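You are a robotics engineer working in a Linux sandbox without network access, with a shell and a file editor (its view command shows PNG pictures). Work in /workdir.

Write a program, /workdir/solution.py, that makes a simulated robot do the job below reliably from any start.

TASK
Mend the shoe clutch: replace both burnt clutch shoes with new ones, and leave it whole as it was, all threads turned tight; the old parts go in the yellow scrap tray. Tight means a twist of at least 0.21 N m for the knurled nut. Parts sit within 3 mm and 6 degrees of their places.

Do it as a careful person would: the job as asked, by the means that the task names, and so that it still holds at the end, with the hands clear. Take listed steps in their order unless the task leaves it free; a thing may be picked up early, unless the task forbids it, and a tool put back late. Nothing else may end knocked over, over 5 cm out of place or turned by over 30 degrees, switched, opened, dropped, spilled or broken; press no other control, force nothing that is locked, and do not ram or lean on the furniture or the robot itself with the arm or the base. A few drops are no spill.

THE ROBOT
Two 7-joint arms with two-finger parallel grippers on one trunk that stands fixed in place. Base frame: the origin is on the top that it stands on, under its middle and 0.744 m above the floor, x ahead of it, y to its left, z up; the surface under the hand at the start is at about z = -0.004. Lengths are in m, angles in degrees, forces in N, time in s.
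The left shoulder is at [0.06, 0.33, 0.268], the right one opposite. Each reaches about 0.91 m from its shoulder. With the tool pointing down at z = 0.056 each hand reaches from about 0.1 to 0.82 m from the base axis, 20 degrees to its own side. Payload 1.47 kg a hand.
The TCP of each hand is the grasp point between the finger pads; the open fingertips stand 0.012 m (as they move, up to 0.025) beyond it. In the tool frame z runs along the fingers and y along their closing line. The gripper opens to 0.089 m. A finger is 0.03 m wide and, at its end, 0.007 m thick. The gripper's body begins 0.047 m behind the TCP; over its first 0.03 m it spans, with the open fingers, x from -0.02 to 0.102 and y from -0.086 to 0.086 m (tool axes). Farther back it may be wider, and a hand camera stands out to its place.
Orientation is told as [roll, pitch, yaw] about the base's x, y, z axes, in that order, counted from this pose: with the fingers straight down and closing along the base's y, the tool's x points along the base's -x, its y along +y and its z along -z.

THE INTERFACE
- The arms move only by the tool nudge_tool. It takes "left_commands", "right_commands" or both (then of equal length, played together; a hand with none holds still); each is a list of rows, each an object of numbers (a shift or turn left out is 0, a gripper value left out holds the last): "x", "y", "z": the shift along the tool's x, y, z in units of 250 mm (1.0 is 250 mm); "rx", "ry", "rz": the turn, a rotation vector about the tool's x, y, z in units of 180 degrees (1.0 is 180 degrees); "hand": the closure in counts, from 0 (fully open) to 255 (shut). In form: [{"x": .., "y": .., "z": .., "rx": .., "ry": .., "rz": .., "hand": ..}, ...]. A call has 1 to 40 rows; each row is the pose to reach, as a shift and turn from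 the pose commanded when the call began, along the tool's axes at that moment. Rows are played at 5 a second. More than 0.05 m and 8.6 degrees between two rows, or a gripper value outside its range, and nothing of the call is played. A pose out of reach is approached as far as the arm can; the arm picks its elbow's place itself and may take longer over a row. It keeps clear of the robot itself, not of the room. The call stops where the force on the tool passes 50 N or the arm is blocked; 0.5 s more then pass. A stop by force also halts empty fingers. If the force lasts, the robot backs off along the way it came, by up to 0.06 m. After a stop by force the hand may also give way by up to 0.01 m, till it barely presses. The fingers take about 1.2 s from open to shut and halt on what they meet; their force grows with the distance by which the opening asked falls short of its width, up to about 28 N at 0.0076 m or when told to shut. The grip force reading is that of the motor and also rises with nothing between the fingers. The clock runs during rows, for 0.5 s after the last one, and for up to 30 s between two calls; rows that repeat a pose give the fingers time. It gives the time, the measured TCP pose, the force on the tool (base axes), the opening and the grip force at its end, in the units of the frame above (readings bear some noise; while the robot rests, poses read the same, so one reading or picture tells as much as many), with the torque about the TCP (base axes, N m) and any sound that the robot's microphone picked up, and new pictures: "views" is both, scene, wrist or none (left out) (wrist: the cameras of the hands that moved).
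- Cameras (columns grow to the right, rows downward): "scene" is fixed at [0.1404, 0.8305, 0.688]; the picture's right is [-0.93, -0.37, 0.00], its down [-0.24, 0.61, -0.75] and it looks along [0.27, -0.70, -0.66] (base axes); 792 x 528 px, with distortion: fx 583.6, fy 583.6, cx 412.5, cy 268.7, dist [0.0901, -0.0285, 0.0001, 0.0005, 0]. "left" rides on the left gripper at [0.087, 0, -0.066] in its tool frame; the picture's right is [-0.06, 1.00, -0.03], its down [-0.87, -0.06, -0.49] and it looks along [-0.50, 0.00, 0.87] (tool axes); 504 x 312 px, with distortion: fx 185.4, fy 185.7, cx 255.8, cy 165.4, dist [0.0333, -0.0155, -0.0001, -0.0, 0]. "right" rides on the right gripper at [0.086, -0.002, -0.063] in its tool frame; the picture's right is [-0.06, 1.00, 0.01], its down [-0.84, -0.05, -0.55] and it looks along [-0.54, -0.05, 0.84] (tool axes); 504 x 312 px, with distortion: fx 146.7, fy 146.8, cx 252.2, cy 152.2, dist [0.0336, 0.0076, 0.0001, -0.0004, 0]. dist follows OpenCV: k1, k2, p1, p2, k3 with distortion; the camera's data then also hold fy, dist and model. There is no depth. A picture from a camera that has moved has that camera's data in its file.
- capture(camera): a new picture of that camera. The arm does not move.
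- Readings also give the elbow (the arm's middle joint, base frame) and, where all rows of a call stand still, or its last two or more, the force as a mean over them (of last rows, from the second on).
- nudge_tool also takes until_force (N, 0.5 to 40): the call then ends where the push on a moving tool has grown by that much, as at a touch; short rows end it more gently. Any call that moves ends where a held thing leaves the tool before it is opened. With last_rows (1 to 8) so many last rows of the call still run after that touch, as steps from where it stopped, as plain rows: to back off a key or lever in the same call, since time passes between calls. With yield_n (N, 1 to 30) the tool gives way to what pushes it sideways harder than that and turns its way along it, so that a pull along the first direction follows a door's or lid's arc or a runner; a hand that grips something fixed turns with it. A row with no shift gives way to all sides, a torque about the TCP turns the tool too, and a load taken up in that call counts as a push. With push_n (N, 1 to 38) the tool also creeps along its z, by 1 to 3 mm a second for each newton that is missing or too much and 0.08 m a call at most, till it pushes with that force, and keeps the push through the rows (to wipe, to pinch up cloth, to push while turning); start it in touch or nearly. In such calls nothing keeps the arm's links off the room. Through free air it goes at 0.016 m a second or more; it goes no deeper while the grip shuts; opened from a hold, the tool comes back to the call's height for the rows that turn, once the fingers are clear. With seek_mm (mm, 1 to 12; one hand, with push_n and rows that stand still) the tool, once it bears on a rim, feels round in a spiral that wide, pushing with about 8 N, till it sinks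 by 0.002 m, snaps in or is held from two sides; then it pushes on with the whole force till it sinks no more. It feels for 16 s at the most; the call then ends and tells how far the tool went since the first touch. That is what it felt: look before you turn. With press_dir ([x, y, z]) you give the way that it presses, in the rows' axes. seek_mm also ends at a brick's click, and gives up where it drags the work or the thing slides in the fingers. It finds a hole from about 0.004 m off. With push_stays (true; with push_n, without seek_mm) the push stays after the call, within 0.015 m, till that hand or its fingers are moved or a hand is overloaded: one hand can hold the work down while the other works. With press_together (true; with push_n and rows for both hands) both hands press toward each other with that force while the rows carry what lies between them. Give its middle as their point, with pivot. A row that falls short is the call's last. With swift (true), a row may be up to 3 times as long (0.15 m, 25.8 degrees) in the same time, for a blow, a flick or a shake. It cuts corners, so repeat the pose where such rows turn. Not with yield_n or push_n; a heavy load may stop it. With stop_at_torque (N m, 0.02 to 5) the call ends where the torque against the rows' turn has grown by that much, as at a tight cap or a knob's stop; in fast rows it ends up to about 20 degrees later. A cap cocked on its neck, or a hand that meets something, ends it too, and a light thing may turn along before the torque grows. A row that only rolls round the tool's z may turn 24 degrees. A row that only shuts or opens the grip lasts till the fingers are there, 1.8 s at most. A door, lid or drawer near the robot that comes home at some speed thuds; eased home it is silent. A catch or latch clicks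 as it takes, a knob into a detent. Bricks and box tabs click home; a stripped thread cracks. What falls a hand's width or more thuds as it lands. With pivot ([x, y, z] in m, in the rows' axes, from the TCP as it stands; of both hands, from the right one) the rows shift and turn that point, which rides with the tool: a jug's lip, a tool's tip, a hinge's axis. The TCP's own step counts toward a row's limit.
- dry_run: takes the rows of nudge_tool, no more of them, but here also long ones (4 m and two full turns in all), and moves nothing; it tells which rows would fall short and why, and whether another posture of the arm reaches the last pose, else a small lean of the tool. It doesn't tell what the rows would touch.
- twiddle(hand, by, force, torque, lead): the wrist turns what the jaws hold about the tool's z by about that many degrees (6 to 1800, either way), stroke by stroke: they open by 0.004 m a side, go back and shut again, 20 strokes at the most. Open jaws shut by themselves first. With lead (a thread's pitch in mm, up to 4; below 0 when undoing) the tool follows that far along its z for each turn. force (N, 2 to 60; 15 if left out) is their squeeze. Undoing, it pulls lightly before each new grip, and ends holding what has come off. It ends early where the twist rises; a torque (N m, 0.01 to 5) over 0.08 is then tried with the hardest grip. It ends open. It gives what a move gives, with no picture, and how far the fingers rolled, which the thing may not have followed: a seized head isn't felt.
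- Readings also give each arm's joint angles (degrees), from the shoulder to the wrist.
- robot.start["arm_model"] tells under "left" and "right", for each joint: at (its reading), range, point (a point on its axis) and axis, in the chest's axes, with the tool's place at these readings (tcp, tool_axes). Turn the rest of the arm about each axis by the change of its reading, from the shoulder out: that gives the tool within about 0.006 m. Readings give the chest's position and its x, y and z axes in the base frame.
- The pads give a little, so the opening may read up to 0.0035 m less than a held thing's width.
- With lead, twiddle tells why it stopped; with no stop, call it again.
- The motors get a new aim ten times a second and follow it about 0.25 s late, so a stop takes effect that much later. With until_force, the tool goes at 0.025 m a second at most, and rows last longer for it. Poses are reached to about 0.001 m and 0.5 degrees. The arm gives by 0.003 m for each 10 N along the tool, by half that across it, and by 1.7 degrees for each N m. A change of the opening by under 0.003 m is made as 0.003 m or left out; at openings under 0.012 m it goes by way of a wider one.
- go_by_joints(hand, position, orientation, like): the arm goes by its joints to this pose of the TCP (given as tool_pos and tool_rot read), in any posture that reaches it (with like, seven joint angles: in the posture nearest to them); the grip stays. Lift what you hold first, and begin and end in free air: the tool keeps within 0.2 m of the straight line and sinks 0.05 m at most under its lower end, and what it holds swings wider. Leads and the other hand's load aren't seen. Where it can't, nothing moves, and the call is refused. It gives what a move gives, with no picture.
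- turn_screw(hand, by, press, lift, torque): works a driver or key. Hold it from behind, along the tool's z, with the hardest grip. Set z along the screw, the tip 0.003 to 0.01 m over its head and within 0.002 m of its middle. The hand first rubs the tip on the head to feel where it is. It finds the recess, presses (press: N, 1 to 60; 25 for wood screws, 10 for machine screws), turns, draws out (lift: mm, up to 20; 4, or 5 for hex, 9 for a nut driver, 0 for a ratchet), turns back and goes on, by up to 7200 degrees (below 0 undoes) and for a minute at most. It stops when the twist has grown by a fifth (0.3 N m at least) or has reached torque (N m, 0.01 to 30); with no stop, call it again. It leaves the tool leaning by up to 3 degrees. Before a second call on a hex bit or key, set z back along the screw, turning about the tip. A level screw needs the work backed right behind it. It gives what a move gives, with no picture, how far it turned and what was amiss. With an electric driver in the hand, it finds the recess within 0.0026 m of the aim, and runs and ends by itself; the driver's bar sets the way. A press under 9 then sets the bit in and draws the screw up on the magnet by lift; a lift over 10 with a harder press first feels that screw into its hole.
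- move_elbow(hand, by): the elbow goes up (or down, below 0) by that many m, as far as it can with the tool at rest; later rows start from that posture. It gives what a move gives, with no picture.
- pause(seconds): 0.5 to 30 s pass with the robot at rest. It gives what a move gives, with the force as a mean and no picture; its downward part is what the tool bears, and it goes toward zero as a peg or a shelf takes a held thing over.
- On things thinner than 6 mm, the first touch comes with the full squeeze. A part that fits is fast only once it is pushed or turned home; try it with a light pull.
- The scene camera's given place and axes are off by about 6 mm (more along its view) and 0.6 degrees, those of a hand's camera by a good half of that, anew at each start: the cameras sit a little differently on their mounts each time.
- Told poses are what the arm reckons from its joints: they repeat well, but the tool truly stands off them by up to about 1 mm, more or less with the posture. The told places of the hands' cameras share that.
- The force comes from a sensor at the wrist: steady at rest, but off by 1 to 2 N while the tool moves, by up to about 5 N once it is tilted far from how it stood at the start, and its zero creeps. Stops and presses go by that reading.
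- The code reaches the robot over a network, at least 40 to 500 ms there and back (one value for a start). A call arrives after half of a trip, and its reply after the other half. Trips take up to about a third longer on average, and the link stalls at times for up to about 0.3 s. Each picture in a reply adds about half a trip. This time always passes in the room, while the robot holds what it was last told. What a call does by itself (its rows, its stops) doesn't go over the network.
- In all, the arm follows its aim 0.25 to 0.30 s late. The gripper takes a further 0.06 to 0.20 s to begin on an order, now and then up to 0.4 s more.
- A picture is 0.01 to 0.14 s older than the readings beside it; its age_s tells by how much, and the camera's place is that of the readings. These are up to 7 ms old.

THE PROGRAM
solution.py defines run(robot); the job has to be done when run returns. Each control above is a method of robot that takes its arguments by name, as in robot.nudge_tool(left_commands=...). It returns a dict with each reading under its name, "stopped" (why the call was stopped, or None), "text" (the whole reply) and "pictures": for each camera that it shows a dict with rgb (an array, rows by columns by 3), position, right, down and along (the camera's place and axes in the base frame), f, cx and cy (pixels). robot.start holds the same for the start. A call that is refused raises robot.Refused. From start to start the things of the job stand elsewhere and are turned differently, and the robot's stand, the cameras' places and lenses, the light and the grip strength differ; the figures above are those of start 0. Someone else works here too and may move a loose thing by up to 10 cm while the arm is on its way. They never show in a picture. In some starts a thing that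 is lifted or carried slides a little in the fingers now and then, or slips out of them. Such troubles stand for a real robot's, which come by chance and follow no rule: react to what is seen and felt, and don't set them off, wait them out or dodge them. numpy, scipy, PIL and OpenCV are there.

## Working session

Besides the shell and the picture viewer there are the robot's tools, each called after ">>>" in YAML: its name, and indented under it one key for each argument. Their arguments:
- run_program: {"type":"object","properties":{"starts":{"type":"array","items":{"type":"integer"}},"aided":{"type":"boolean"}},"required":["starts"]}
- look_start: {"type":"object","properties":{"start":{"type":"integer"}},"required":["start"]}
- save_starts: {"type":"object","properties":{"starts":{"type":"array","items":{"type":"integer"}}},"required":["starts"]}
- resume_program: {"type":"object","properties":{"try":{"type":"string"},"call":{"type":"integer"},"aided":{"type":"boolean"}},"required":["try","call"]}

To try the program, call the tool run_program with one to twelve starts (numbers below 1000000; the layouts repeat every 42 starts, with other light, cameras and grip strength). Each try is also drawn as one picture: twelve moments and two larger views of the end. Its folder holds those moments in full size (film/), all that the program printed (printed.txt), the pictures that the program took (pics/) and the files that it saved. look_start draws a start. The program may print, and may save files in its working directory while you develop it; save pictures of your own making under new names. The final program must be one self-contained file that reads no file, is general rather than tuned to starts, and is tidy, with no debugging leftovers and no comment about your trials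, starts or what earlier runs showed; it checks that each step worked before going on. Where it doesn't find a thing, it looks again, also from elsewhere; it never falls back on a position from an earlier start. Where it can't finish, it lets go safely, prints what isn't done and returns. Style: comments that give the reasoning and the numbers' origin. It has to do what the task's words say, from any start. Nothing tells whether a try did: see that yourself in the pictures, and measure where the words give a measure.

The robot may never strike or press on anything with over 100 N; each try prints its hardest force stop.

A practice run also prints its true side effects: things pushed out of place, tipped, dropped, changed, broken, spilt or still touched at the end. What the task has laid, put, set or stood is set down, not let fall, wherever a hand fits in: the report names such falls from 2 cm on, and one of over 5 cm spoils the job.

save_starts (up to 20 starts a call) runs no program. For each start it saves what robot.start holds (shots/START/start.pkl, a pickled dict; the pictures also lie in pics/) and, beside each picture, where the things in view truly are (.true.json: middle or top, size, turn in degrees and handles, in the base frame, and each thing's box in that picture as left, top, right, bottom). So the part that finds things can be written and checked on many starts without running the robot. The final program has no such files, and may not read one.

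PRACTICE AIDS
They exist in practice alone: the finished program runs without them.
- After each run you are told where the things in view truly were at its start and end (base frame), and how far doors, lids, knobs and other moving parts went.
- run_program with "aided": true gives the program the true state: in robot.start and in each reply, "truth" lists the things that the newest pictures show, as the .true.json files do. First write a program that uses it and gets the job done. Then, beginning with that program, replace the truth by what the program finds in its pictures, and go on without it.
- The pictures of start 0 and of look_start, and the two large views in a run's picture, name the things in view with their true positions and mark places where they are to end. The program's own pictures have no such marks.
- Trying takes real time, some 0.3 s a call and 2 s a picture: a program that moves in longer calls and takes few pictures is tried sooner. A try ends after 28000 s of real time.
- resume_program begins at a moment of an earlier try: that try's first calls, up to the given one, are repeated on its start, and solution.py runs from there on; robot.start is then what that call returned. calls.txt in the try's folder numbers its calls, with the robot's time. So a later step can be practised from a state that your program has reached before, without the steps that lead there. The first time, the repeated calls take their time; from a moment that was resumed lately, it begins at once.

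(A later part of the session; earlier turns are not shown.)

```bash
cd /workdir; cat dev/src/40_bench.py
```

```text
# -------------------------------------------------------------------------------- bench

# The clutch is bolted square to the bench. The wall runs 535 mm behind it, on the leaflet's
# side, and the bench's nearest edge 338 mm before it.
WALL = Shape([Solid(-800, 2000, half=(3000, 500), at=frame(y=500 + 500))])
HIGH = 340   # at this height a hand clears the leaflet (265 mm), the tallest thing about
SURE = 0.45  # the evidence from which a thing counts as seen; chance gives up to about 0.3


class Bench:
    """What is known of the workplace: finds the things, and takes the arms between them."""

    def __init__(self, robot):
        self.robot = robot
        self.arms = [Arm(robot, side) for side in ("left", "right")]
        self.level = -5.0  # the robot stands on plates on the bench; measured in the survey
        self.things, self.shots, self.spares = [], [], []
        self.base = self.drum = self.nut = self.tray = self.clutter = None
        self.sought = []  # the things that were looked for in the present move

    def add(self, *description, seated=False):
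        self.things.append(Thing(*description, seated=seated))
        return self.things[-1]

    def besides(self, *these):
        return [thing for thing in self.things if thing not in these]

    def stack(self):
        return [thing for thing in self.things if thing.seated]

    # Moving

    def other(self, arm):
        return self.arms[arm is self.arms[0]]

    def room(self, arm, gap=OPEN, load=None, without=(), other_at=None):
        """The free space for an arm, with the other one in a posture or making what room it can."""
        other = self.other(arm)
        if other_at is None:
            limbs = other.core if other.asides else other.limbs(other.joints)
        else:
            limbs = other.limbs(other_at)
        return Room(arm, self.besides(arm.held, *without) + [other.column, limbs], self.level, gap, load)

    def list_asides(self, arm):
        """Find the postures, high up and round its outer side, in which an arm can wait."""
        other = self.other(arm)
        room = Room(arm, [*self.things, other.column, other.core], self.level, OPEN)
        for angle in np.sign(arm.shoulder[1]) * np.arange(-45, 136, 15):
            places = [arm.shoulder + polar(radius, angle) for radius in (320, 400, 480)]
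            choices = [room.choose([(0, [frame(x, y, 400, angle + 180) @ DOWN])]) for x, y, _ in places]
            if arm.asides and not any(choices):  # the arm could not swing past here
                break
            arm.asides += [choice.postures[0] for choice in choices if choice]

    def travel(self, arm, postures, turns=2):
        """Take an arm to the first of the postures that it will need; tells whether it got there.

        The other arm makes room first. If it cannot get past, it is this one's turn to do so,
        unless it carries something.
        """
        other, turns = self.other(arm), min(turns, 1) if arm.held else turns
        needed = [arm.limbs(joints) for joints in postures]
        way = [arm.limbs(joints) for joints in np.linspace(arm.joints, postures[0], 7)[1:-1]]

        def cost(joints):
            balls = other.limbs(joints).shape
            there, between = ([(limbs.distance(balls.centres) - balls.radii).min() for limbs in stretch]
                              for stretch in (needed, way))
            tight = np.clip([80 - min(there), 10 - min(there), 10 - min(between)], 0, [80, 40, 40])
            swing = np.abs(joints - other.joints)[:6].max()
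            return 0.3 * swing + tight @ [1, 8, 4] if min(there[:2]) > -10 else np.inf

        for aside in sorted([other.joints, *(other.asides if turns else [])], key=cost)[:14]:
            if np.isfinite(cost(aside)) and self._route(arm, postures[0], aside) and (
                    aside is other.joints or self.travel(other, [aside], turns - 1)):
                return self._drive(arm, postures[0])
        return False

    def _route(self, arm, posture, other_at, first=0):
        room = self.room(arm, arm.gap, arm.held and (arm.held.shape, arm.in_hand), other_at=other_at)
        return room.route(arm.joints, posture, first) or room.route(arm.joints, posture, first + 5)

    def _drive(self, arm, posture):
        for attempt in range(5):
            legs = self._route(arm, posture, self.other(arm).joints, attempt)
            if not legs:
                break
            while arm.swing(legs[0]):
                astray = np.abs(arm.joints - legs.pop(0)).max() > 8
                if not legs:
                    return True
                if astray:  # the rest of the way was checked from another posture
                    break
        return False

    # Looking

    def shot(self, reply, camera):
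        parts = [MAST]
        for arm in self.arms:
            parts += [arm.column, arm.hand(), arm.limbs(arm.joints, arm.side != camera)]
        arm = next((arm for arm in self.arms if arm.side == camera), None)
        return Shot(reply["pictures"][camera], parts, arm)

    def look(self, arm):
        return self.shot(self.robot.capture(camera=arm.side), arm.side)

    def look_at(self, pose, height, arms=None, unlike=None):
        """A picture from over a place, if an arm gets there; from another side than a given one."""
        options = []
        for yaw, (back, lean) in itertools.product(range(0, 360, 20), ((-50, 15), (20, 0), (110, 0))):
            same = 0 if unlike is None else 180 - abs(wrap(yaw - heading(unlike.hand.pose @ DOWN)))
            tool = frame(*pose[:2, 3], self.level + height, yaw) @ frame(-back, pitch=lean) @ DOWN
            options.append((0.5 * same + 0.4 * max(back, 0), [tool]))
        choices = [(self.room(arm, arm.gap).choose(options, arm.joints), arm)
                   for arm in arms or self.arms]
        for choice, arm in sorted(filter(all, choices), key=lambda c: (bool(c[1].held), c[0].cost)):
            if self.travel(arm, choice.postures):
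                return self.look(arm)
        return None

    def look_round(self, pose, height, arms=None):
        """Two pictures of a place from opposite sides, as far as an arm gets there."""
        first = self.look_at(pose, height, arms)
        second = first and self.look_at(pose, height, [first.arm], first)
        return [shot for shot in (first, second) if shot]

    def track(self, shots, thing):
        """Measure a loose thing anew where it was; tells whether it showed there."""
        spread = LYING if abs(wrap(tilt(thing.pose), 180)) < 2 else ROCKING
        score, pose = rank(shots, thing.shape, [thing.pose], self.besides(thing), spread=spread)[0]
        if score > SURE:
            thing.seen_at(raised(pose, (thing.pose - pose)[2, 3]))
        return score > SURE

    def realign(self, shots):
        """Shift the clutch to where these pictures show it.

        An arm truly stands up to 1 mm off its readings, differently in each posture, and its
        camera shares that. So the clutch is measured from where the hand is about to work.
        """
        base, stack = self.base.pose, self.stack()

        def place(thing, six):
            return base @ change(six) @ inv(base) @ thing.pose

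        views = [View(shot, thing.shape, functools.partial(place, thing), self.besides(thing))
                 for shot in shots for thing in stack]
        x, y, z, _, _, yaw = fit(views, BOLTED, (2.5, 1.5, 1.5))
        for thing in stack:
            thing.pose = place(thing, [x, y, z, 0, 0, yaw])

    def is_taken(self, shape, pose, but=None):
        """Whether a shape at a pose would sink into the bench, or its upper half into a thing."""
        points = apply(pose, shape.edges[:, :3])
        upper = points[points[:, 2] > points[:, 2].mean()]
        return points[:, 2].min() < self.level - 4 or any(
            np.mean(thing.distance(upper) < 2) > 0.25 for thing in self.besides(but))

    def take_stock(self, shot, but=None):
        """Check the loose things in view, and look for any that is gone; tells whether one was."""
        gone = []
        for thing in self.besides(but, *self.sought, *self.stack(), *(arm.held for arm in self.arms)):
            if thing.shape in SMALL and apart(thing.pose, shot.camera) < 200:
                self.track([shot], thing)
                others = self.besides(thing)
                pose = refine([shot], thing.shape, thing.pose, others)
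                edges, share = shot.edges(thing.shape, pose, others)
                if share > 0.3 and shot.agreement(edges, [pose])[0] < SURE - 0.05:
                    gone.append(thing)
        for thing in gone:
            self.find_again(thing)
        return bool(gone)

    def find_again(self, thing):
        """Look for a thing that was moved or has fallen, ever more widely; tells whether found."""
        self.sought.append(thing)
        for height, reach, cell in ((200, 130, 1.5), (300, 260, 2), (380, 450, 2.5)):
            shots = self.look_round(thing.pose, height)
            score, pose = self.likeliest(shots, thing, thing.pose, reach, cell)
            if score > SURE - 0.1 and reach > 130:
                shots = self.look_round(pose, 200)
                score, pose = self.likeliest(shots, thing, pose, 20, 1.5)
            if score > SURE:
                thing.seen_at(pose)
                self.take_stock(shots[-1])
                return True
        return False

    def likeliest(self, shots, thing, around, reach, cell):
        """The pose within reach of a place at which a thing shows best, as (evidence, pose).

        Most often it lies on the bench. But a fallen part may also lean on another, or rest on
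        the clutch at any height.
        """
        shape, others, (x, y) = thing.shape, self.besides(thing), around[:2, 3]

        def best(guesses, count, **how):
            found = rank(shots, shape, guesses, others, **how)
            return [pair for pair in found if not self.is_taken(shape, pair[1], thing)][:count]

        if not shots:
            return 0, None
        shots = [shot.blind_to_shoes(others) for shot in shots]
        lies = LIES if shape in SHOES else [FLAT]
        guesses = [guess for lie in lies for guess in
                   search(shots, shape, frame(x, y, self.level) @ lie, others, reach, cell, 4)]
        lying = best(guesses, 1)
        areas = [(frame(x, y, self.level + z), reach) for z in (8, 18)]
        if apart(around, self.base.pose) < reach + 60:
            areas += [(raised(self.base.pose, z), 60) for z in range(30, 101, 10)]
        guesses += [guess for (middle, wide), lie in itertools.product(areas, lies[:2])
                    for guess in search(shots, shape, middle @ lie, others, wide, cell, 3)]
        guesses = [pose for _, pose in best(guesses, 10, spread=LEANING)]
        leaning = best(guesses + [tumble(shots, shape, guess, others) for guess in guesses], 1,
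                       spread=LEANING, widths=(2.5, 1.5))
        leaning = [(score - 0.06, pose) for score, pose in leaning]  # more unknowns always fit better
        return max([(0, None), *lying, *leaning], key=lambda pair: pair[0])

    # The first survey

    def survey(self):
        """Find everything, from so high up that nothing on the bench is in the way."""
        self.shots = [self.shot(self.robot.start, arm.side) for arm in self.arms]
        for arm in self.arms:
            arm.glide(raised(arm.tool, max(HIGH - arm.tool[2, 3], 15)))
            self.shots.append(self.look(arm))
            self.calibrate_on_fingers(arm)
        self.find_clutch()
        self.find_leaflet()
        for arm in self.arms:
            self.list_asides(arm)
        fixed = self.things
        for radius, phase in ((200, 0), (280, 36), (120, 18)):
            ring = [frame(*polar(radius, angle + phase)) for angle in range(0, 360, 72)]
            shots = [self.look_at(step @ self.base.pose, HIGH) for step in ring]
            self.shots += [shot for shot in shots if shot]
            self.things = list(fixed)
            for arm in self.arms:
                self.calibrate_on_fingers(arm)
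            self.measure_clutch()
            missing = self.find_tray_and_spares()
            if not missing:
                break
        else:
            raise Trouble(f"not to be seen: {', '.join(missing)}")
        self.clutter = self.add("clutter", self.find_clutter())

    @staticmethod
    def _seen_with_error(shot, pose, error):
        """Where a pose would seem to be in a picture if its camera had another error."""
        return shot.camera @ inv(shot.told @ change(error)) @ pose

    def _finger_views(self, arm, part):
        return [View(shot, shot.hand.shape, lambda values, shot=shot: self._seen_with_error(
            shot, shot.hand.pose, values[part]), []) for shot in self.shots if shot.arm is arm]

    def calibrate_on_fingers(self, arm):
        """A hand's camera sits some 3.5 mm and 0.35 degrees off; the fingers in view tell how."""
        views, shifts = self._finger_views(arm, slice(6)), both_ways(12, 2)
        first = scan(views[-5:], shifts, shifts, shifts[::2], [0], [0], [0])
        arm.camera_error = change(fit(views, CAMERA_SPREAD, first=first))

    def find_clutch(self):
        """Find the drum. The fixed camera is aimed at the work, but is too rough for more."""
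        scenes = [self.shot(self.robot.start, "scene"),
                  self.shot(self.robot.capture(camera="scene"), "scene")]
        middle = frame(z=self.level + DRUM_SEAT)
        for roll in (90, 90, 90, 0):
            shots = scenes + self.shots
            guesses = [guess for shot in shots for guess in search([shot], DRUM, middle, [], 1200, 4, 2)]
            found = [[rank([shot], DRUM, [guess], [], spread=LEVEL, widths=(7, 4, 2))[0]
                      for shot in shots] for guess in guesses]
            best = max(found, key=lambda fits: sum(max(score - 0.3, 0) for score, _ in fits))
            best.sort(key=lambda pair: -pair[0])
            if best[1][0] > SURE:  # in two pictures, so it is no picture of a drum
                x, y, _ = best[0][1][:3, 3]
                pose = frame(x, y, self.level, heading(best[0][1]))
                self.base = self.add("base", BASE, pose, seated=True)
                self.drum = self.add("drum", DRUM, raised(pose, DRUM_SEAT), seated=True)
                self.nut = self.add("nut", NUT, raised(pose, NUT_SEAT), seated=True)
                return
            for arm in self.arms:  # turn the hands where they are, to look to other sides
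                toward = -np.sign(self.robot.start[f"{arm.side}_joint angles"][6]) * arm.signs[6]
                arm.glide(arm.tool @ frame(yaw=toward * roll))
                self.shots.append(self.look(arm))
        raise Trouble("the clutch is not to be seen")

    def measure_clutch(self):
        """Fit the drum's place and both cameras' errors together, to all pictures so far."""
        drum = sweep(self.shots, DRUM, self.drum.pose, self.besides(self.drum),
                     both_ways(20, 4), both_ways(12, 4), both_ways(5, 5))
        views, first = [], [np.zeros(6)]
        for arm, part in zip(self.arms, (slice(6, 12), slice(12, 18))):
            first.append(difference(np.eye(4), arm.camera_error))
            views += self._finger_views(arm, part)
            views += [View(shot, DRUM, lambda values, shot=shot, part=part: self._seen_with_error(
                shot, drum @ change(values[:6]), values[part]), self.besides(self.drum))
                for shot in self.shots if shot.arm is arm]
        values = fit(views, LEVEL + 2 * CAMERA_SPREAD, (5, 4, 2.5, 1.5), np.concatenate(first))
        drum = drum @ change(values[:6])
        self.arms[0].camera_error, self.arms[1].camera_error = change(values[6:12]), change(values[12:])
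        self.level = drum[2, 3] - DRUM_SEAT
        self.drum.pose = levelled(drum)
        self.nut.pose = raised(self.drum.pose, NUT_SEAT - DRUM_SEAT)

        def base(yaw):
            return frame(*drum[:2, 3], self.level, yaw[0])

        score = sum(shot.agreement(BASE.edges[BASE.edges[:, 2] > 5], [base([yaw]) for yaw in range(90)])
                    for shot in self.shots)
        self.base.pose = base([score.argmax()])

    def find_tray_and_spares(self):
        """Find the tray and the two new shoes; tells what is missing."""
        middle, missing = self.base.pose, []
        guesses = search(self.shots, TRAY, middle, self.things, 500, 3, 4)
        trays = [pose for score, pose in rank(self.shots, TRAY, guesses, self.things)
                 if score > SURE and self.is_yellow(pose)]
        if trays:
            self.tray = self.add("tray", TRAY, trays[0])
        else:
            missing.append("the yellow tray")
        self.spares = []
        guesses = search(self.shots, NEW_SHOE, middle, self.things, 500, 2.2, 12)
        for score, pose in rank(self.shots, NEW_SHOE, guesses, self.things, widths=(2.5, 1.5)):
            if score > SURE and len(self.spares) < 2 and not self.is_taken(NEW_SHOE, pose):
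                self.spares.append(self.add("new shoe", NEW_SHOE, pose))
        return missing + ["a new shoe"] * (2 - len(self.spares))

    def find_leaflet(self):
        """Find the leaflet, which faces the clutch from some side, and with it the wall."""
        face = LEAFLET.edges[:len(LEAFLET.edges) // 2:2]
        guesses = np.array([self.base.pose @ frame(yaw=yaw) @ frame(x, y)
                            for yaw in range(0, 360, 4) for x in range(-240, 241, 20)
                            for y in range(160, 361, 16)])
        shot = None
        for _ in range(3):
            shot = self.look_at(self.base.pose, HIGH, unlike=shot)
            self.shots += [shot] if shot else []
            self.measure_clutch()
            score = sum(shot.agreement(face, guesses, blur=2.5) for shot in self.shots)
            best = [sweep(self.shots, LEAFLET, guess, self.things, both_ways(20, 4), [0], both_ways(4, 1))
                    for guess in guesses[np.argsort(-score)[:4]]]
            score, pose = rank(self.shots, LEAFLET, best, self.things)[0]
            if score > SURE:
                behind = heading(pose) - wrap(heading(pose) - heading(self.base.pose), 90)
                self.add("leaflet", LEAFLET, pose)
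                self.add("wall", WALL, frame(*self.base.pose[:3, 3], behind))
                return
        raise Trouble("the leaflet is not to be seen, so there is no telling where there is room")

    def is_yellow(self, pose):
        floor = apply(pose, np.vstack([rectangle(x, x, TRAY_FLOOR) for x in (10, 20, 30)]))
        colours = [shot.colour(floor, self.things) for shot in self.shots]
        return any(c is not None and min(c[:2]) - c[2] > 0.5 for c in colours)

    def find_clutter(self):
        """Balls over the painted parts of the neighbouring job, whatever their form.

        A point of space is taken as filled if it looks far more colourful than the bench in
        nearly every picture.
        """
        steps = np.arange(-600, 601, 20)
        points = np.array(list(itertools.product(steps, steps, range(10, 170, 20))), float)
        points = points + self.base.pose[:3, 3]
        points = points[np.min([thing.distance(points) for thing in self.things], axis=0) > 45]
        bare = apply(self.base.pose, arc(180, 0, step=10)[:, :3])
        votes, views = np.zeros(len(points)), np.zeros(len(points))
        for shot in self.shots:
            wood = shot.colour(bare, self.things)
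            if wood is not None:
                tint = np.log(shot.image + 4) - wood
                gaudy = cv2.dilate(np.float32(np.ptp(tint, axis=2) > 0.5), np.ones((5, 5)))
                eye = shot.camera[:3, 3]
                behind = eye + (points - eye) * (eye[2] - self.level) / (eye[2] - points[:, 2:])
                seen = shot.sees(behind, self.things)  # no known thing lies on the same ray
                columns, rows = shot.project(points[seen]).round().astype(int).T
                votes[seen] += gaudy[rows, columns]
                views += seen
        points = points[(votes >= 3) & (votes >= 0.8 * views)]
        return Balls(np.c_[points, np.full(len(points), 17)])
```

```bash
cd /workdir; cat dev/src/50_handling.py
```

```text
# ----------------------------------------------------------------------------- handling

# A way to hold a part: the tool's pose in the part's frame, the width between the pads, the
# opening on the way to it, and what it costs against the best grip.
Grip = namedtuple("Grip", "tool width opening cost")
# An arm with a grip on a part at some pose, and its postures over that pose and at it.
Hold = namedtuple("Hold", "cost arm grip pose postures")


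def followed_by(pick, put):
    """A hold with the next one's postures added, so that the other arm makes room just once."""
    return pick._replace(postures=np.vstack([pick.postures, put.postures]))


def grip_across(width, tips, yaw, x=0.0, lean=0, cost=0, along=0):
    """The grip whose fingertips stand so high over the part's foot; leaning, their corners.

    along moves it round a shoe's ring by that angle.
    """
    tips += 15 * abs(np.sin(np.radians(lean)))
    tool = frame(SHOE_MIDDLE + x, 0, tips, yaw, lean) @ frame(z=fingertips(width)) @ DOWN
    return Grip(frame(-SHOE_MIDDLE, yaw=along) @ tool, width, min(width + 12, 86), cost)


def when_lying(lie, grips):
    """The grips that take a part lying that way from the same sides as these take a flat one."""
    return [grip._replace(tool=inv(lie) @ grip.tool) for grip in grips]


def boss_grips(shape, leans):
    """Nut, drum and plate are held round their bosses; by the pads' corners if the hand leans."""
    width, tips = {NUT: (30, 2.3), DRUM: (32, 35.9), PLATE: (34, 5.2)}[shape]
    grips = [grip_across(width, tips, 0, -lean / 3.5, lean, 2 * abs(lean)) for lean in leans]
    return [grip for yaw in range(0, 360, 15) for grip in when_lying(frame(yaw=-yaw), grips)]


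GRIPS = {shape: boss_grips(shape, [0]) for shape in (NUT, DRUM, PLATE)}
# On the hub a shoe can only be held by the outer corners of its ends, with the fingers a little
# outward so that they miss its neighbours; a lean keeps the wrist off a shoulder close by.
GRIPS[NEW_SHOE] = GRIPS[BURNT_SHOE] = [
    grip_across(77, tips, yaw, x, lean * side, cost) for yaw, side in ((0, 1), (180, -1))
    for tips, x, lean, cost in ((4, 2.5, 0, 0), (3, 2.5, 7, 30), (4, 4, -7, 40),
                                (2.5, 1, 16, 80), (2.5, 0, 27, 130), (2.5, -2.5, 38, 200))]
# The camera lets the hand lean by 27 degrees one way; with 63 the other way, that turns a shoe
# from upside down onto its back. There it is held by its faces, high enough to be toppled.
TURNING = when_lying(UPSIDE_DOWN, [grip_across(77, 2, 0, -3, -27)])
BY_FACES = when_lying(ON_BACK, [grip_across(20, 18, yaw, 0, lean, abs(lean))
                                for lean in (0, 10, -10) for yaw in (90, 270)])


def fetching_grips(shape):
    """All grips that will do to fetch a part out of a tight spot, however it lies.

    They take a shoe by its ends, across its ring or by its faces: leaning, or so shallow that
    the tips stay over the clutch's base.
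    """
    if shape not in SHOES:
        return boss_grips(shape, both_ways(36, 12))
    ring = 33 if shape is NEW_SHOE else 30
    places = [(77, 0, -2, 0), (77, 0, -11, 0)] + [(ring, 90, ring / 2 - 14, a) for a in both_ways(24, 12)]
    slants = [(3, lean) for lean in both_ways(36, 9)] + [(13, lean) for lean in both_ways(8, 8)]
    flat = list(GRIPS[shape])
    for (width, yaw, x, along), half, (tips, lean) in itertools.product(places, (0, 180), slants):
        cost = 8 * tips + abs(along) + abs(lean) * (2 if width > ring else 12)  # the ring may swing
        flat.append(grip_across(width, tips, yaw + half, x, lean, cost, along))
    ends = [grip_across(77, 5, yaw, 0, lean, 100) for yaw in (0, 180) for lean in both_ways(24, 12)]
    return flat + when_lying(UPSIDE_DOWN, flat) + TURNING + BY_FACES + when_lying(ON_BACK, ends)


TOUCH = 5        # a push that is surely one: the force reading is off by up to 2 N on the move
ON_EDGE = 1 / 3  # mm that a shoe's middle rises for each degree that it leans on its edge


class Handler(Bench):
    """Takes parts and sets them down, checking each step."""

    def __init__(self, robot):
        super().__init__(robot)
        self.barred = []  # the holds that have proved to be blocked in the present move

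    def at_clutch(self, pose):
        return apart(pose, self.base.pose) < 60

    def over(self, pose, grip):
        """The pose from which a part is lowered: clear of the shaft, or of a parked drum.

        The way down runs in the plane of the pads, which leans if the part does.
        """
        height = self.level + (SHAFT_TOP + 16 if self.at_clutch(pose) else 62)
        across = (pose @ grip.tool)[:3, 1]
        return frame(*([0, 0, 1] - across[2] * across) * max(height - pose[2, 3], 21)) @ pose

    # Planning

    def hold(self, arm, grip, thing, pose):
        """How an arm can bring a thing to a pose or take it from there, or None."""
        tools = [self.over(pose, grip) @ grip.tool, pose @ grip.tool]
        if norm(pose[:3, 3] - arm.shoulder) > 900 or tilt(tools[1]) < 110 or any(
                old.arm is arm and alike(old.pose @ old.grip.tool, tools[1], 50, 60)
                for old in self.barred):
            return None
        load = None if pose is thing.pose else (thing.shape, inv(grip.tool))
        cost = grip.cost + 6 * abs(wrap(tilt(pose), 90))
        choice = self.room(arm, grip.opening, load, [thing]).choose([(cost, tools)], arm.joints)
        return choice and Hold(choice.cost, arm, grip, pose, choice.postures)

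    def holds(self, thing, poses, ways, enough=48):
        """Holds of a thing at the first of these poses in these ways (arm, grip), best first."""
        holds = (self.hold(arm, grip, thing, pose) for pose in poses for arm, grip in ways)
        return sorted(itertools.islice(filter(None, holds), enough), key=lambda hold: hold.cost)

    def ways(self, grips):
        return list(itertools.product(self.arms, grips))

    def free_spots(self, thing, lie=FLAT):
        """Poses on the bare bench that leave room for the fingers round each shoe.

        The bench is crowded, so snug spots come first: they keep the wide ones for other parts.
        """
        grid = np.array([(x, y, 0) for x in both_ways(260, 20) for y in both_ways(260, 20)])
        spots, air = apply(self.base.pose, grid), np.inf
        for other in [*self.besides(thing), MAST, *(arm.column for arm in self.arms)]:
            wide = other.shape in SHOES or other is self.clutter
            for z in (5, 50, 110):
                air = np.minimum(air, other.distance(spots + [0, 0, z]) - (32 if wide else 12))
        air -= max(thing.shape.radius, 40)  # the open fingers need that much round the nut
        for old in self.barred:
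            air[norm(spots - old.pose[:3, 3], axis=1) < 45] = 0
        order = np.argsort(air + 0.1 * norm(grid, axis=1))
        return [frame(*spots[i], yaw + 20 * (i % 3)) @ lie for i in order if air[i] > 0
                for yaw in range(0, 360, 60)]

    def plan(self, thing, targets):
        """The hold by which to take a thing so that the same hand can bring it to a target."""
        best, least = None, np.inf
        picks = self.holds(thing, [thing.pose], self.ways(GRIPS[thing.shape]))
        for count, pick in enumerate(picks):
            if pick.cost >= least or (best and count * len(targets) > 200):
                break
            puts = self.holds(thing, targets, [(pick.arm, pick.grip)])
            if puts and pick.cost + puts[0].cost < least:
                best, least = followed_by(pick, puts[0]), pick.cost + puts[0].cost
        return best

    def plan_relay(self, thing, targets):
        """For a thing that no hand can bring all the way: a hold, and the spots to leave it at.

        From those spots it can be taken to a target or, if it lies wrongly, be turned onward.
        """
        puts = self.holds(thing, targets, self.ways(GRIPS[thing.shape]))
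        stages = [(FLAT, [(put.arm, put.grip) for put in puts[:2]])]
        if tilt(thing.pose) > 45 and thing.shape in SHOES:
            stages = [(TOPPLING, self.ways(when_lying(TOPPLING, GRIPS[thing.shape][:1]))), *stages,
                      (ON_BACK, self.ways(BY_FACES[:1])), (UPSIDE_DOWN, self.ways(TURNING))]

        def spots(lie, onward):
            return [hold.pose for hold in self.holds(thing, self.free_spots(thing, lie), onward, 500)]

        grips = GRIPS[thing.shape] if thing.seated else fetching_grips(thing.shape)
        picks = self.holds(thing, [thing.pose], self.ways(grips), None)
        for lie, onward in stages:
            handy = spots(lie, onward)
            for pick in picks:
                balls = hand_balls(pick.grip.opening)
                if (apply(lie @ pick.grip.tool, balls[:, :3])[:, 2] > balls[:, 3]).all():
                    for put in self.holds(thing, handy, [(pick.arm, pick.grip)]):
                        return followed_by(pick, put), functools.partial(spots, lie, onward)
        raise Trouble(f"no hand has room to move the {thing.name}")

    # Taking

    def move(self, thing, targets):
        """Bring a thing to one of the poses that targets() lists, trying again where need be."""
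        for _ in range(12):
            pick, goal = self.plan(thing, targets()), targets
            if not pick:
                pick, goal = self.plan_relay(thing, targets())
            if self.reach(pick, thing) and self.deliver(pick, thing, goal) and goal is targets:
                self.barred, self.sought = [], []
                return
        raise Trouble(f"the {thing.name} could not be moved")

    def deliver(self, hold, thing, targets):
        """Take a gripped thing to a target, or else set it aside; tells whether it got there."""
        arm = hold.arm
        try:
            if self.lift(hold, thing) and self.put(hold, targets):
                return True
            if arm.held:
                self.put(hold, lambda: self.free_spots(thing))
        except Slip as slip:
            print(f"Note: {slip}; looking for it.")
            arm.jaws(hold.grip.opening)
            arm.rise(self.level + 190, 2 * TOUCH)  # clear even of a drum on top of the shaft
            thing.pose = frame(*thing.pose[:2, 3], self.level, heading(thing.pose))
            self.recover(thing)
        if arm.held:
            raise Trouble(f"there is no place for the {thing.name}")
        return False

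    def recover(self, thing):
        thing.seated = False
        if not self.find_again(thing):
            raise Trouble(f"the {thing.name} is not to be seen")

    def reach(self, hold, thing):
        """Look at a thing from just over it and shut the jaws on it; tells whether they hold it."""
        arm, grip = hold.arm, hold.grip
        if abs(arm.gap - grip.opening) > 3:
            arm.jaws(grip.opening)
        if not self.travel(arm, hold.postures):
            self.barred.append(hold)
            return False
        shot = self.look(arm)
        if thing.seated:
            self.realign([shot])
        elif not self.track([shot], thing) and thing not in self.sought:
            self.recover(thing)
            return False
        if self.take_stock(shot, thing) or not alike(hold.pose, thing.pose, 6, 8):
            return False
        arm.glide(self.over(thing.pose, grip) @ grip.tool)
        free_force, top = arm.force, arm.aim
        if not arm.feel(thing.pose @ grip.tool, TOUCH, slow=6) and self.shut(hold):
            thing.pose = frame(*arm.give_way(free_force)) @ thing.pose
            return True
        arm.jaws(grip.opening)
        arm.feel(top, 2 * TOUCH)
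        if not thing.seated:
            self.recover(thing)
        return False

    @staticmethod
    def shut(hold):
        """Shut the jaws; tells whether they met the grip's width, less what the pads give.

        From 8 mm under the width they press with full force. A shoe's slanted ends get less, or
        the jaws would shoot it out if it slipped.
        """
        arm, width = hold.arm, hold.grip.width
        arm.jaws(width - (5 if width > 70 else 10))
        return abs(arm.gap - width) < 3.5

    def lift(self, hold, thing):
        """Draw a gripped thing straight up; what sits tight gets a firmer pull, step by step."""
        arm = hold.arm
        arm.carry(thing, inv(hold.grip.tool))
        top = self.over(thing.pose, hold.grip) @ hold.grip.tool
        for force in (12, 20, 32):
            if not arm.feel(top, force):
                return True
        self.let_go(hold)
        return False

    def let_go(self, hold):
        """Open the jaws and rise till they are clear."""
        arm, grip = hold.arm, hold.grip
        arm.held = None
        arm.jaws(grip.opening)
        arm.feel(self.over(arm.tool @ inv(grip.tool), grip) @ grip.tool, 2 * TOUCH)

    # Setting down

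    def measure_in_hand(self, shot):
        """See how the held thing sits in the fingers now: it may have sunk, swung or turned."""
        arm, thing = shot.arm, shot.arm.held

        def place(values):
            return arm.tool @ change(values[:6]) @ arm.in_hand @ np.diag([1 + values[6]] * 3 + [1])

        others = self.besides(thing)
        views = [View(shot, thing.shape, place, others)]
        shifts, turns = both_ways(4.5, 1.5), both_ways(8, 4) if thing.shape.period > 20 else [0]
        first = scan(views, shifts, [0], shifts, [0], both_ways(12, 3), turns, [0])
        # Edges seem up to 0.3 mm off. A seventh unknown, the size, keeps that from passing as depth.
        spread = GRIPPED + (0.3 / thing.shape.radius,)
        fits = [fit(views, spread, (2.5, 1.5, 1.5), guess) for guess in (0, first)]
        score, values = max(((evidence([shot], thing.shape, place(values), others), values)
                             for values in fits), key=lambda pair: pair[0])
        if score > SURE:
            arm.carry(thing, change(values[:6]) @ arm.in_hand)

    def bring(self, hold, targets):
        """Carry the held thing till it hangs true over the best target; tells that hold, or None."""
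        arm, thing = hold.arm, hold.arm.held
        for _ in range(6):
            puts = self.holds(thing, targets(), [(arm, hold.grip)])
            if not puts:
                break
            if not self.travel(arm, puts[0].postures):
                self.barred.append(puts[0])
                continue
            target = puts[0].pose
            on_base = inv(self.base.pose) @ target
            for _ in range(3):
                shot = self.look(arm)
                self.measure_in_hand(shot)
                if self.at_clutch(target):
                    self.realign([shot])
                    target = self.base.pose @ on_base
                elif self.take_stock(shot):
                    break
                settled = alike(thing.pose, self.over(target, hold.grip), 2, 2)
                arm.glide(self.over(target, hold.grip) @ inv(arm.in_hand))
                if settled:
                    return puts[0]._replace(pose=target)
        return None

    def lower(self, arm, target):
        """Lower the held thing till it bears; tells whether that is at the target's height.

        On the clutch it meets the pins or the shaft in its last 30 mm, and where it is caught
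        on one of them it stands at least 4 mm too high.
        """
        def down_by(depth):
            return raised(arm.aim, arm.tool[2, 3] - arm.aim[2, 3] - depth)

        def sinks_home(slow=34, within=2.7):
            arm.feel(down_by(arm.held.pose[2, 3] - target[2, 3] + 4), TOUCH, slow)
            return arm.held.pose[2, 3] - target[2, 3] < within

        free_force = arm.force
        if not self.at_clutch(target):
            return sinks_home(10, 5)
        height = np.inf
        for _ in range(5):
            if sinks_home():
                return True
            if height - arm.tool[2, 3] > 1.5:  # a new rim: under a push its chamfer shows the way
                height = arm.tool[2, 3]
                arm.glide(down_by(3))
                arm.give_way(free_force)
            else:
                arm.seek()
        return sinks_home()

    def put(self, hold, targets):
        """Set the held thing down on a target; tells whether it is then seen to lie there."""
        arm, thing = hold.arm, hold.arm.held
        for _ in range(3):
            put = self.bring(hold, targets)
            if not put:
                break
            target, top, seat = put.pose, arm.aim, self.at_clutch(put.pose)
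            if self.lower(arm, target):
                self.let_go(hold)
                lean = tilt(target)
                thing.pose = target if lean > 45 else raised(levelled(target), -ON_EDGE * lean)
                if not self.track([self.look(arm)], thing):
                    self.recover(thing)
                there = alike(thing.pose, target, *((2.5, 4) if seat else (12, 25)))
                thing.seated = seat and there
                return there
            arm.rise(top[2, 3], 4 * TOUCH)
            if not seat:  # something must have been moved there
                self.barred.append(put)
                for shot in self.look_round(target, 260):
                    self.take_stock(shot)
        return False
```

```bash
cd /workdir; cat dev/src/60_job.py; cat dev/t0.txt
```

```text
# ---------------------------------------------------------------------------------- job

TIGHT = 0.21  # N m, as asked
CLOSE = 150   # the height from which the clutch is looked at closely


class Repair(Handler):
    """The steps of the job."""

    def __init__(self, robot):
        super().__init__(robot)
        self.plate = self.hub = None
        self.burnt = []
        self.seats = {}  # where each part that was taken off belongs, in the frame of the base

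    def seat_of(self, thing):
        return self.base.pose @ self.seats[thing]

    def note_seat(self, thing):
        self.seats[thing] = inv(self.base.pose) @ thing.pose

    def prepare(self):
        """Find everything, and make sure of the reach before anything is taken apart."""
        self.survey()
        shoe = self.spares[0]
        if not self.holds(shoe, self.tray_slots(shoe), self.ways(GRIPS[NEW_SHOE])):
            raise Trouble("the tray is out of reach")
        turner = self.plan_strokes(self.nut.pose, -1)[0].arm
        for arm in (self.other(turner), turner):
            self.shots += self.look_round(self.base.pose, CLOSE, [arm])
        self.measure_clutch()
        self.note_seat(self.nut)

    # The nut

    def plan_strokes(self, pose, way):
        """The hold from which the nut can be turned farthest that way, and that stroke.

        A stroke only rolls the last joint, so the arm stays put and the hand sweeps round.
        """
        plans, last = [], both_ways(150, 5)
        for arm in self.arms:
            for hold in self.holds(self.nut, [pose], [(arm, grip) for grip in GRIPS[NUT]])[:2]:
                rolls = (last - hold.postures[-1][6]) * arm.signs[6]
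                tools = np.array([hold.grip.tool @ frame(yaw=roll) for roll in rolls])
                room = self.room(arm, hold.grip.opening, without=self.stack())
                free = np.min([room.around_hand(at @ tools)
                               for at in (pose, self.over(pose, hold.grip))], axis=(0, 2))
                for i, j in itertools.permutations(range(len(last)), 2):
                    stroke, air = way * (rolls[j] - rolls[i]), free[min(i, j):max(i, j) + 1].min()
                    if 30 < stroke < 176 and air > 3:
                        cost = hold.cost - stroke + 0.1 * abs(last[i] + last[j]) + 4 * max(12 - air, 0)
                        plans.append((cost, arm, hold.grip._replace(tool=tools[i]), way * stroke))
        for _, arm, grip, stroke in sorted(plans, key=lambda plan: plan[0]):
            hold = self.hold(arm, grip, self.nut, pose)
            if hold:
                return hold, stroke
        raise Trouble("no hand has room to turn the nut")

    def grip_nut(self, way):
        for _ in range(3):
            hold, stroke = self.plan_strokes(self.nut.pose, way)
            if self.reach(hold, self.nut):
                return hold, stroke
        raise Trouble("the nut cannot be gripped")

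    def regrip_nut(self, hold, turned, free_force):
        """Let go, roll back to the stroke's start, and grip the nut at its new height."""
        arm = hold.arm
        over_seat = self.nut.pose[2, 3] - self.seat_of(self.nut)[2, 3]
        self.nut.pose = raised(self.nut.pose, -min(PITCH * turned / 360, over_seat))
        arm.jaws(hold.grip.opening)
        arm.roll(-turned, (self.nut.pose @ hold.grip.tool - arm.aim)[2, 3])
        if not self.shut(hold):
            raise Trouble("the jaws have missed the nut")
        arm.give_way(free_force)

    def undo_nut(self):
        """Turn the nut back under a light pull, which lets off when the thread does."""
        hold, stroke = self.grip_nut(-1)
        arm, free_force = hold.arm, hold.arm.force
        for _ in range(int(12 * 360 / -stroke)):  # the nut is only 10 pitches high
            arm.roll(stroke, 2 - PITCH * stroke / 360)  # 2 mm make a pull of 6 N
            if free_force[2] - arm.force[2] < 2.5 and not arm.feel(raised(arm.aim, 6), TOUCH):
                break
            self.regrip_nut(hold, stroke, free_force)
        else:
            raise Trouble("the nut does not come off")
        if not self.deliver(hold, self.nut, lambda: self.free_spots(self.nut)):
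            self.move(self.nut, lambda: self.free_spots(self.nut))

    def run_nut_down(self, hold, stroke, free_force):
        """Turn the nut on under a light push till it stops; tells whether that is on its seat."""
        arm, left = hold.arm, THREAD / PITCH * 360
        for _ in range(int(2 * left / stroke)):
            before = heading(arm.tool)
            arm.roll(stroke, -1 - PITCH * stroke / 360, step=22 if left > stroke + 270 else 6,
                     stop_at_torque=0.1)
            stopped, turned = arm.stopped, wrap(before - heading(arm.tool) - 90) + 90
            left -= turned
            self.regrip_nut(hold, turned, free_force)
            if stopped:
                return left < 540  # where the thread catches varies by up to a turn
        raise Trouble("the nut does not catch its thread")

    def do_up_nut(self):
        def thread_start():
            return [self.seat_of(self.nut) @ frame(z=THREAD, yaw=yaw) for yaw in range(0, 360, 30)]

        for _ in range(3):
            self.move(self.nut, thread_start)
            hold, stroke = self.grip_nut(1)
            arm, free_force, free_twist = hold.arm, hold.arm.force, hold.arm.twist
            if self.run_nut_down(hold, stroke, free_force):
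                break
            self.let_go(hold)  # it has jammed on the way, so it is taken off and started anew
            self.undo_nut()
        else:
            raise Trouble("the nut jams on its thread")
        twist = self.tighten(hold, stroke, free_force, free_twist)
        self.let_go(hold)
        if twist < TIGHT + 0.03:  # twice the reading's noise
            raise Trouble(f"the nut took only {twist:.2f} N m")
        print(f"The nut took {twist:.2f} N m.")

    def tighten(self, hold, stroke, free_force, free_twist):
        """Turn on in small steps, reading the twist at rest; tells the greatest one.

        The pads slip at 0.1 to 0.4 N m, by how they meet the knurl, so it takes a good bite.
        """
        arm, steps, twist = hold.arm, int(min(stroke, 60) / 3), 0
        for _ in range(4):
            for _ in range(steps):
                arm.roll(3, 0)
                twist = max(twist, arm.twist - free_twist)
                if twist > 1.6 * TIGHT:
                    break
            if twist > 1.3 * TIGHT:
                break
            self.regrip_nut(hold, 3 * steps, free_force)
        return twist

    # The stack

    def park(self, thing):
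        self.note_seat(thing)
        self.move(thing, lambda: self.free_spots(thing))

    def put_back(self, thing):
        self.move(thing, lambda: [self.seat_of(thing)])

    def find_plate(self):
        """The plate's three holes also tell how the hub's pins stand."""
        shots = self.look_round(self.base.pose, CLOSE)
        self.realign(shots)
        pose = sweep(shots, PLATE, raised(self.base.pose, PLATE_SEAT), self.things, [0], [0],
                     range(0, 120, 2))
        score, pose = rank(shots, PLATE, [pose], self.things)[0]
        if score < SURE:
            raise Trouble("the side plate is not to be seen")
        self.hub = self.add("hub", HUB, frame(*self.base.pose[:3, 3], heading(pose)), seated=True)
        self.plate = self.add("side plate", PLATE, raised(self.hub.pose, PLATE_SEAT), seated=True)

    def find_burnt_shoes(self):
        """The burnt shoes are the two that look much darker than the third."""
        shots = self.look_round(self.base.pose, CLOSE)
        poses = [self.hub.pose @ frame(*polar(SHOE_MIDDLE, slot, HUB_TOP), slot) for slot in SLOTS]
        top = np.vstack([arc(radius, 20, -25, 18, (-SHOE_MIDDLE, 0, 0)) for radius in (34, 42)])

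        def brightness(pose):
            colours = [shot.colour(apply(pose, top[:, :3]), self.things) for shot in shots]
            return np.mean([colour for colour in colours if colour is not None])

        poses.sort(key=brightness)
        if not brightness(poses[2]) - brightness(poses[1]) > 0.2:
            raise Trouble("there is no telling which shoes are burnt")
        self.burnt = [self.add("burnt shoe", BURNT_SHOE, pose, seated=True) for pose in poses[:2]]
        self.add("good shoe", NEW_SHOE, poses[2], seated=True)
        self.realign(shots)
        for shoe in self.burnt:
            self.note_seat(shoe)

    def tray_slots(self, shoe):
        """Two shoes lie side by side along the tray, where the open fingers clear its rim.

        Close to a shoulder the hand has to lean, so there a shoe is set down on its edge.
        """
        slots = [self.tray.pose @ frame(0, y, TRAY_FLOOR + ON_EDGE * abs(lean), yaw, lean)
                 for y in (24, -24) for yaw in (90, -90) for lean in (0, 8, -8)]
        return [slot for slot in slots if all(
            other is shoe or other.distance(apply(slot, shoe.shape.edges[:, :3])).min() > 2
            for other in self.burnt)]

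    def in_tray(self, shoe):
        x, y, z = (inv(self.tray.pose) @ shoe.pose)[:3, 3]
        return abs(x) < 63 and abs(y) < 48 and z < TRAY_RIM

    def scrap_burnt_shoes(self):
        for shoe in itertools.filterfalse(self.in_tray, self.burnt):
            try:
                self.move(shoe, functools.partial(self.tray_slots, shoe))
            except Trouble:
                if not self.in_tray(shoe):  # one that has slid out of the fingers' reach may stay
                    raise

    def fit_new_shoes(self):
        def empty_seats():
            seats = [self.seat_of(old) for old in self.burnt]
            return [seat for seat in seats
                    if all(apart(seat, other.pose) > 20 for other in self.spares if other is not shoe)]

        for shoe in self.spares:
            self.move(shoe, empty_seats)

    def check_work(self):
        """Look once more at the tray, since someone else works here too, and at the clutch."""
        for shot in self.look_round(self.tray.pose, 200):
            self.take_stock(shot)
        self.scrap_burnt_shoes()
        shots = self.look_round(self.base.pose, CLOSE)
        for thing in (self.drum, self.nut):
            seat = self.seat_of(thing)
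            score, pose = rank(shots, thing.shape, [seat], self.besides(thing), spread=LEVEL)[0]
            thing.pose = seat
            thing.seen_at(pose)
            if score < SURE or not alike(thing.pose, seat, 3, 6):
                raise Trouble(f"the {thing.name} is not seen in its place")

    def clear_hands(self):
        """Set down on the spot whatever is still held, and draw the hands up from the work."""
        for arm in self.arms:
            if arm.held:
                drop, arm.held = arm.held.pose[2, 3] - self.level + 4, None
                arm.feel(raised(arm.aim, -drop), TOUCH, slow=10)
            arm.jaws(arm.gap + 10)
            arm.rise(self.level + 180, 2 * TOUCH)

    def steps(self):
        return [("find the parts", self.prepare),
                ("undo the nut", self.undo_nut),
                ("take off the drum", lambda: self.park(self.drum)),
                ("find the side plate", self.find_plate),
                ("take off the side plate", lambda: self.park(self.plate)),
                ("find the burnt shoes", self.find_burnt_shoes),
                ("lay the burnt shoes in the tray", self.scrap_burnt_shoes),
                ("fit the new shoes", self.fit_new_shoes),
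                ("put back the side plate", lambda: self.put_back(self.plate)),
                ("put back the drum", lambda: self.put_back(self.drum)),
                ("tighten the nut", self.do_up_nut),
                ("check the work", self.check_work)]


def run(robot):
    repair = Repair(robot)
    steps = repair.steps()
    try:
        while steps:
            steps[0][1]()
            del steps[0]
        print("The clutch is mended.")
    except (Trouble, robot.Refused) as trouble:
        print(f"Stopped: {trouble}. Not done: {', '.join(name for name, _ in steps)}.")
    repair.clear_hands()
4 nR41N-175 >p dR4>p sR54>p bL210>T bL311>T nR47>C nR75>p nL268>C sR49>C dR4>C nR54>C nR63N175  | 54 calls 3548 deg 15s high []
27 nR45N-175 >p dR2>p sR50>p bL227>T bL224>T nR45>C nR64>C sR50>C dR4>C nR54>C nR45N175  | 60 calls 3319 deg 25s high []
```

```bash
cd /workdir; kill -- -$(cat /tmp/bash_jobs.1000/79f9f3a4dd08/pid); cat dev/t.py; cat dev/off.py; cat dev/build.sh
```

```text
"""whole job on the kinematic stand-in"""
from kinsim import *
import time, traceback
S_=lambda arm: type('S',(),dict(hand=arm.hand(), arm=arm))
class Sim(Repair):
    def look(s, arm): return S_(arm)
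    def track(s,*a,**k): return True
    def take_stock(s,*a,**k): return False
    def realign(s,*a): pass
    def measure_in_hand(s,*a): pass
    def measure_clutch(s): pass
    def survey(s): pass
    def undo_nut(s):
        h,st=s.grip_nut(-1); s.o+='N%d '%st; s.undone=2300; s.lift(h,s.nut); s.put(h,lambda: s.free_spots(s.nut))
    def do_up_nut(s):
        s.move(s.nut,lambda:[s.seat_of(s.nut)@frame(z=8,yaw=y) for y in range(0,360,30)]); h,st=s.grip_nut(1); s.o+='N%d '%st
    def find_plate(s):
        s.look_round(s.base.pose,CLOSE); s.hub=s.add('hub',HUB,s.base.pose@frame(yaw=30),seated=True); s.plate=s.add('side plate',PLATE,raised(s.hub.pose,PLATE_SEAT),seated=True)
    def find_burnt_shoes(s):
        s.look_round(s.base.pose,CLOSE); P=[s.hub.pose @ frame(*polar(SHOE_MIDDLE, slot, HUB_TOP), slot) for slot in SLOTS]
        s.burnt=[s.add('burnt shoe',BURNT_SHOE,p,seated=True) for p in P[:2]]; s.add('good',NEW_SHOE,P[2],seated=True); [s.note_seat(x) for x in s.burnt]
    def reach(s,h,t):
        s.robot.width=h.grip.width; s.o+='%s%s%.0f'%(t.name[0],h.arm.side[0].upper(),h.cost); return super().reach(h,t)
    def lower(s,arm,target,*a):
        s.o+='>%s '%('C' if s.at_clutch(target) else 'T' if apart(target,s.tray.pose)<40 else 'p'); arm.glide(target@inv(arm.in_hand)); return True
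    def check_work(s): pass
def names(R): return ['own','level']+[t.name for t in R.things]+['A.own','A.level']+['A.'+t.name for t in R.things if t.shape not in SMALL]
def tight(R,q,lim=14): return {n:round(float(v)) for n,v in zip(names(R),R.around(np.atleast_2d(q)).min(0)) if v<lim}
def topview(b,out='s1.png',c=None,half=400):
    c=b.base.pose[:2,3] if c is None else c; k=400/half
    g=np.stack(np.meshgrid(np.linspace(half,-half,400)+c[0],np.linspace(half,-half,400)+c[1],indexing='ij'),-1); im=np.full((400,400,3),255,np.uint8)
    for z,col in ((250,(235,235,200)),(120,(200,200,200)),(2,(120,160,120)),(16,(60,60,200)),(40,(0,0,0))):
        P=np.concatenate([g,np.full((400,400,1),z+b.level)],-1).reshape(-1,3)
        for t in b.things+[MAST]+[a.column for a in b.arms]: im[(t.distance(P)<1).reshape(400,400)]=col
    im=cv2.resize(im,None,fx=2,fy=2,interpolation=0)
    for a,col in zip(b.arms,((255,0,0),(0,140,255))):
        B=a.limbs(a.joints).shape
        for p,r in zip(B.centres,B.radii): cv2.circle(im,(int(400-(p[1]-c[1])*k),int(400-(p[0]-c[0])*k)),int(r*k),col,1)
    cv2.imwrite(out,im)
def job(n,cls=Sim):
    t=time.time(); k,b,rest = setup(n,cls); b.o=''
    b.add('wall', WALL, b.base.pose); [b.list_asides(a) for a in b.arms]; rest()
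    try:
        for name,f in b.steps(): f()
    except Trouble as e: b.o+=' !!'+name+': '+str(e)
    print(n,b.o,'| %d calls %.0f deg %.0fs high %s'%(k.calls,k.deg,time.time()-t,[int(h) for h in sorted(k.high)[::-2] if h>150]),flush=True); return b
def why(b,thing,grips,pose=None,lim=1,top=12):
    out=[]; pose=thing.pose if pose is None else pose
    for arm in b.arms:
        for gi,g in enumerate(grips):
            R=b.room(arm,g.opening,None,[thing]); tools=np.array([b.over(pose,g)@g.tool,pose@g.tool]); h=R.around_hand(tools).min(0); N=names(R)
            J=np.stack([arm.postures(t,np.arange(-170,171,2.)) for t in tools],1); ok=np.isfinite(arm.strain(J).max(1))
            if ok.any():
                a=R.around_arm(J[ok].reshape(-1,7)).reshape(ok.sum(),2,-1).min(1); i=a.min(1).argmax(); h=np.r_[h,a[i]]; q=J[ok][i,1].round()
            out.append((h.min() if ok.any() else h.min()-100,arm.side[0],gi,{n:round(float(v)) for n,v in zip(N,h) if v<lim},q if ok.any() else 'no posture'))
    for o in sorted(out,key=lambda o:-o[0])[:top]: print(*o[1:])
def quick(n):
    k,b,rest = setup(n,Sim); b.o=''; b.add('wall', WALL, b.base.pose); [b.list_asides(a) for a in b.arms]; rest()
    b.things.remove(b.drum); b.things.remove(b.nut); b.look_round=lambda *a: []; b.find_plate(); b.things.remove(b.plate); b.find_burnt_shoes(); del b.look_round; return b
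if __name__=='__main__':
    for n in [int(a) for a in sys.argv[1:]]: job(n)
"""offline helpers: load the source parts, logs and pictures"""
import glob, json, pickle, os, sys, cv2, numpy as np
np.set_printoptions(precision=2, suppress=True, linewidth=170)
for _p in sorted(glob.glob('/workdir/dev/src/*.py')): exec(compile(open(_p).read(), _p, 'exec'))
def T(t): return frame(t['centre'][0]*1000, t['centre'][1]*1000, t['foot_top_z'][0]*1000, t['yaw'])
class Fake:
    class Refused(Exception): pass
    def __init__(s, start): s.start = start
def start_of(n): return pickle.load(open(f'/workdir/shots/{n}/start.pkl', 'rb'))
def truth_of(n):
    out = {}
    for f in glob.glob(f'/workdir/shots/{n}/pics/*.true.json'):
        j = json.load(open(f)); j = j if isinstance(j, list) else j.get('things', j)
        for t in j:
            if 'centre' in t: out[(t['name'], round(t['centre'][0], 2), round(t['centre'][1], 2))] = t
    return list(out.values())
def load_run(d):
    """log with the pictures put back"""
    L = pickle.load(open(f'{d}/log.pkl', 'rb'))
    files = {c: sorted(glob.glob(f'{d}/pics/*_{c}.png'), key=lambda f: int(os.path.basename(f).split('_')[0])) for c in ('left', 'right', 'scene')}
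    for name, kw, r in L:
        if isinstance(r, dict):
            for c, p in r['pictures'].items():
                f = files[c].pop(0); p['rgb'] = cv2.imread(f)[..., ::-1].copy(); p['file'] = f
    return L
def draw(shot, items, scale=2, box=None, hide=True):
    im = cv2.resize(np.ascontiguousarray(np.asarray(shot.data['rgb'])[..., ::-1]), None, fx=scale, fy=scale, interpolation=cv2.INTER_CUBIC)
    for shape, pose, col, *o in items:
        e = shot.edges(shape, pose, o[0] if o else [])[0] if hide else shape.edges
        for u, v in shot.project(apply(pose, e[:, :3])):
            if abs(u) < 3000 and abs(v) < 3000: cv2.circle(im, (int(((u+.5)*scale-.5)*16), int(((v+.5)*scale-.5)*16)), 12, col, -1, cv2.LINE_AA, 4)
    if box is not None:
        x0, y0, x1, y1 = [int(b*scale) for b in box]
        im = cv2.warpAffine(im, np.float32([[1, 0, -x0], [0, 1, -y0]]), (x1-x0, y1-y0))
    return im
def sheet(ims, cols, out='/workdir/dev/s1.png', labels=None):
    h = max(i.shape[0] for i in ims); w = max(i.shape[1] for i in ims); rows = -(-len(ims)//cols)
    S = np.zeros((rows*h, cols*w, 3), np.uint8)
    for k, i in enumerate(ims):
        S[k//cols*h:k//cols*h+i.shape[0], k % cols*w:k % cols*w+i.shape[1]] = i
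        if labels: cv2.putText(S, str(labels[k]), (k % cols*w+3, k//cols*h+14), 0, 0.5, (0, 255, 255), 1)
    cv2.imwrite(out, S)
def ray(shot, u, v):
    d = shot.data; K = np.array([[d['f'], 0, d['cx']], [0, d.get('fy', d['f']), d['cy']], [0, 0, 1.]])
    x, y = cv2.undistortPoints(np.array([[[u, v]]], float), K, np.array(d.get('dist', np.zeros(5)), float))[0, 0]
    return shot.camera[:3, 3], unit(shot.camera[:3, :3] @ [x, y, 1])
def ground(shot, u, v, z):
    o, r = ray(shot, u, v); return o + r*(z-o[2])/r[2]
def run_shots(d):
    """arms, [(call index, camera name, Shot)], truths of a recorded run"""
    L = load_run(d); F = Fake(L[0][2]); arms = {s: Arm(F, s) for s in ('left', 'right')}
    out, tr = [], {}
    for i, (n, kw, r) in enumerate(L):
        if not isinstance(r, dict): continue
        for a in arms.values():
            if a.side+'_tool_pos' in r: a.read(r)
        for c, p in r['pictures'].items():
            parts = [MAST] + [x for a in arms.values() for x in (a.column, a.limbs(a.joints, a.side != c), a.hand())]
            out.append((i, c, Shot(p, parts, arms.get(c))))
        for t in r.get('truth') or []:
            if 'centre' in t: tr[(t['name'], round(t['centre'][0], 2), round(t['centre'][1], 2))] = t
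    return arms, out, list(tr.values())
class Replay:
    """gives the recorded replies in turn, whatever is asked"""
    class Refused(Exception): pass
    class End(Exception): pass
    def __init__(s, d): s.L = load_run(d if d.startswith('/') else '/workdir/runs/'+d); s.start = s.L[0][2]; s.i = 0
    def truths(s):
        tr = {}
        for _, _, r in s.L:
            for t in (isinstance(r, dict) and r.get('truth') or []):
                if 'centre' in t: tr[(t['name'], round(t['centre'][0], 2), round(t['centre'][1], 2))] = t
        return list(tr.values())
    def __getattr__(s, name):
        def call(**kw):
            s.i += 1
            if s.i >= len(s.L) or s.L[s.i][0] != name: raise s.End(f'{s.i} {name}')
            if isinstance(s.L[s.i][2], str): raise s.Refused(s.L[s.i][2])
            return s.L[s.i][2]
        return call
#!/bin/bash
# usage: dev/build.sh [extra files...]   (no extras: the final program)
cd /workdir
python3 - "$@" <<'P'
import sys, glob
parts = sorted(glob.glob('dev/src/*.py')) + sys.argv[1:]
text = '\n\n\n'.join(open(p).read().strip('\n') for p in parts) + '\n'
open('solution.py', 'w').write(text)
compile(text, 'solution.py', 'exec')
print(len(text.split('\n')), 'lines')
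P
```

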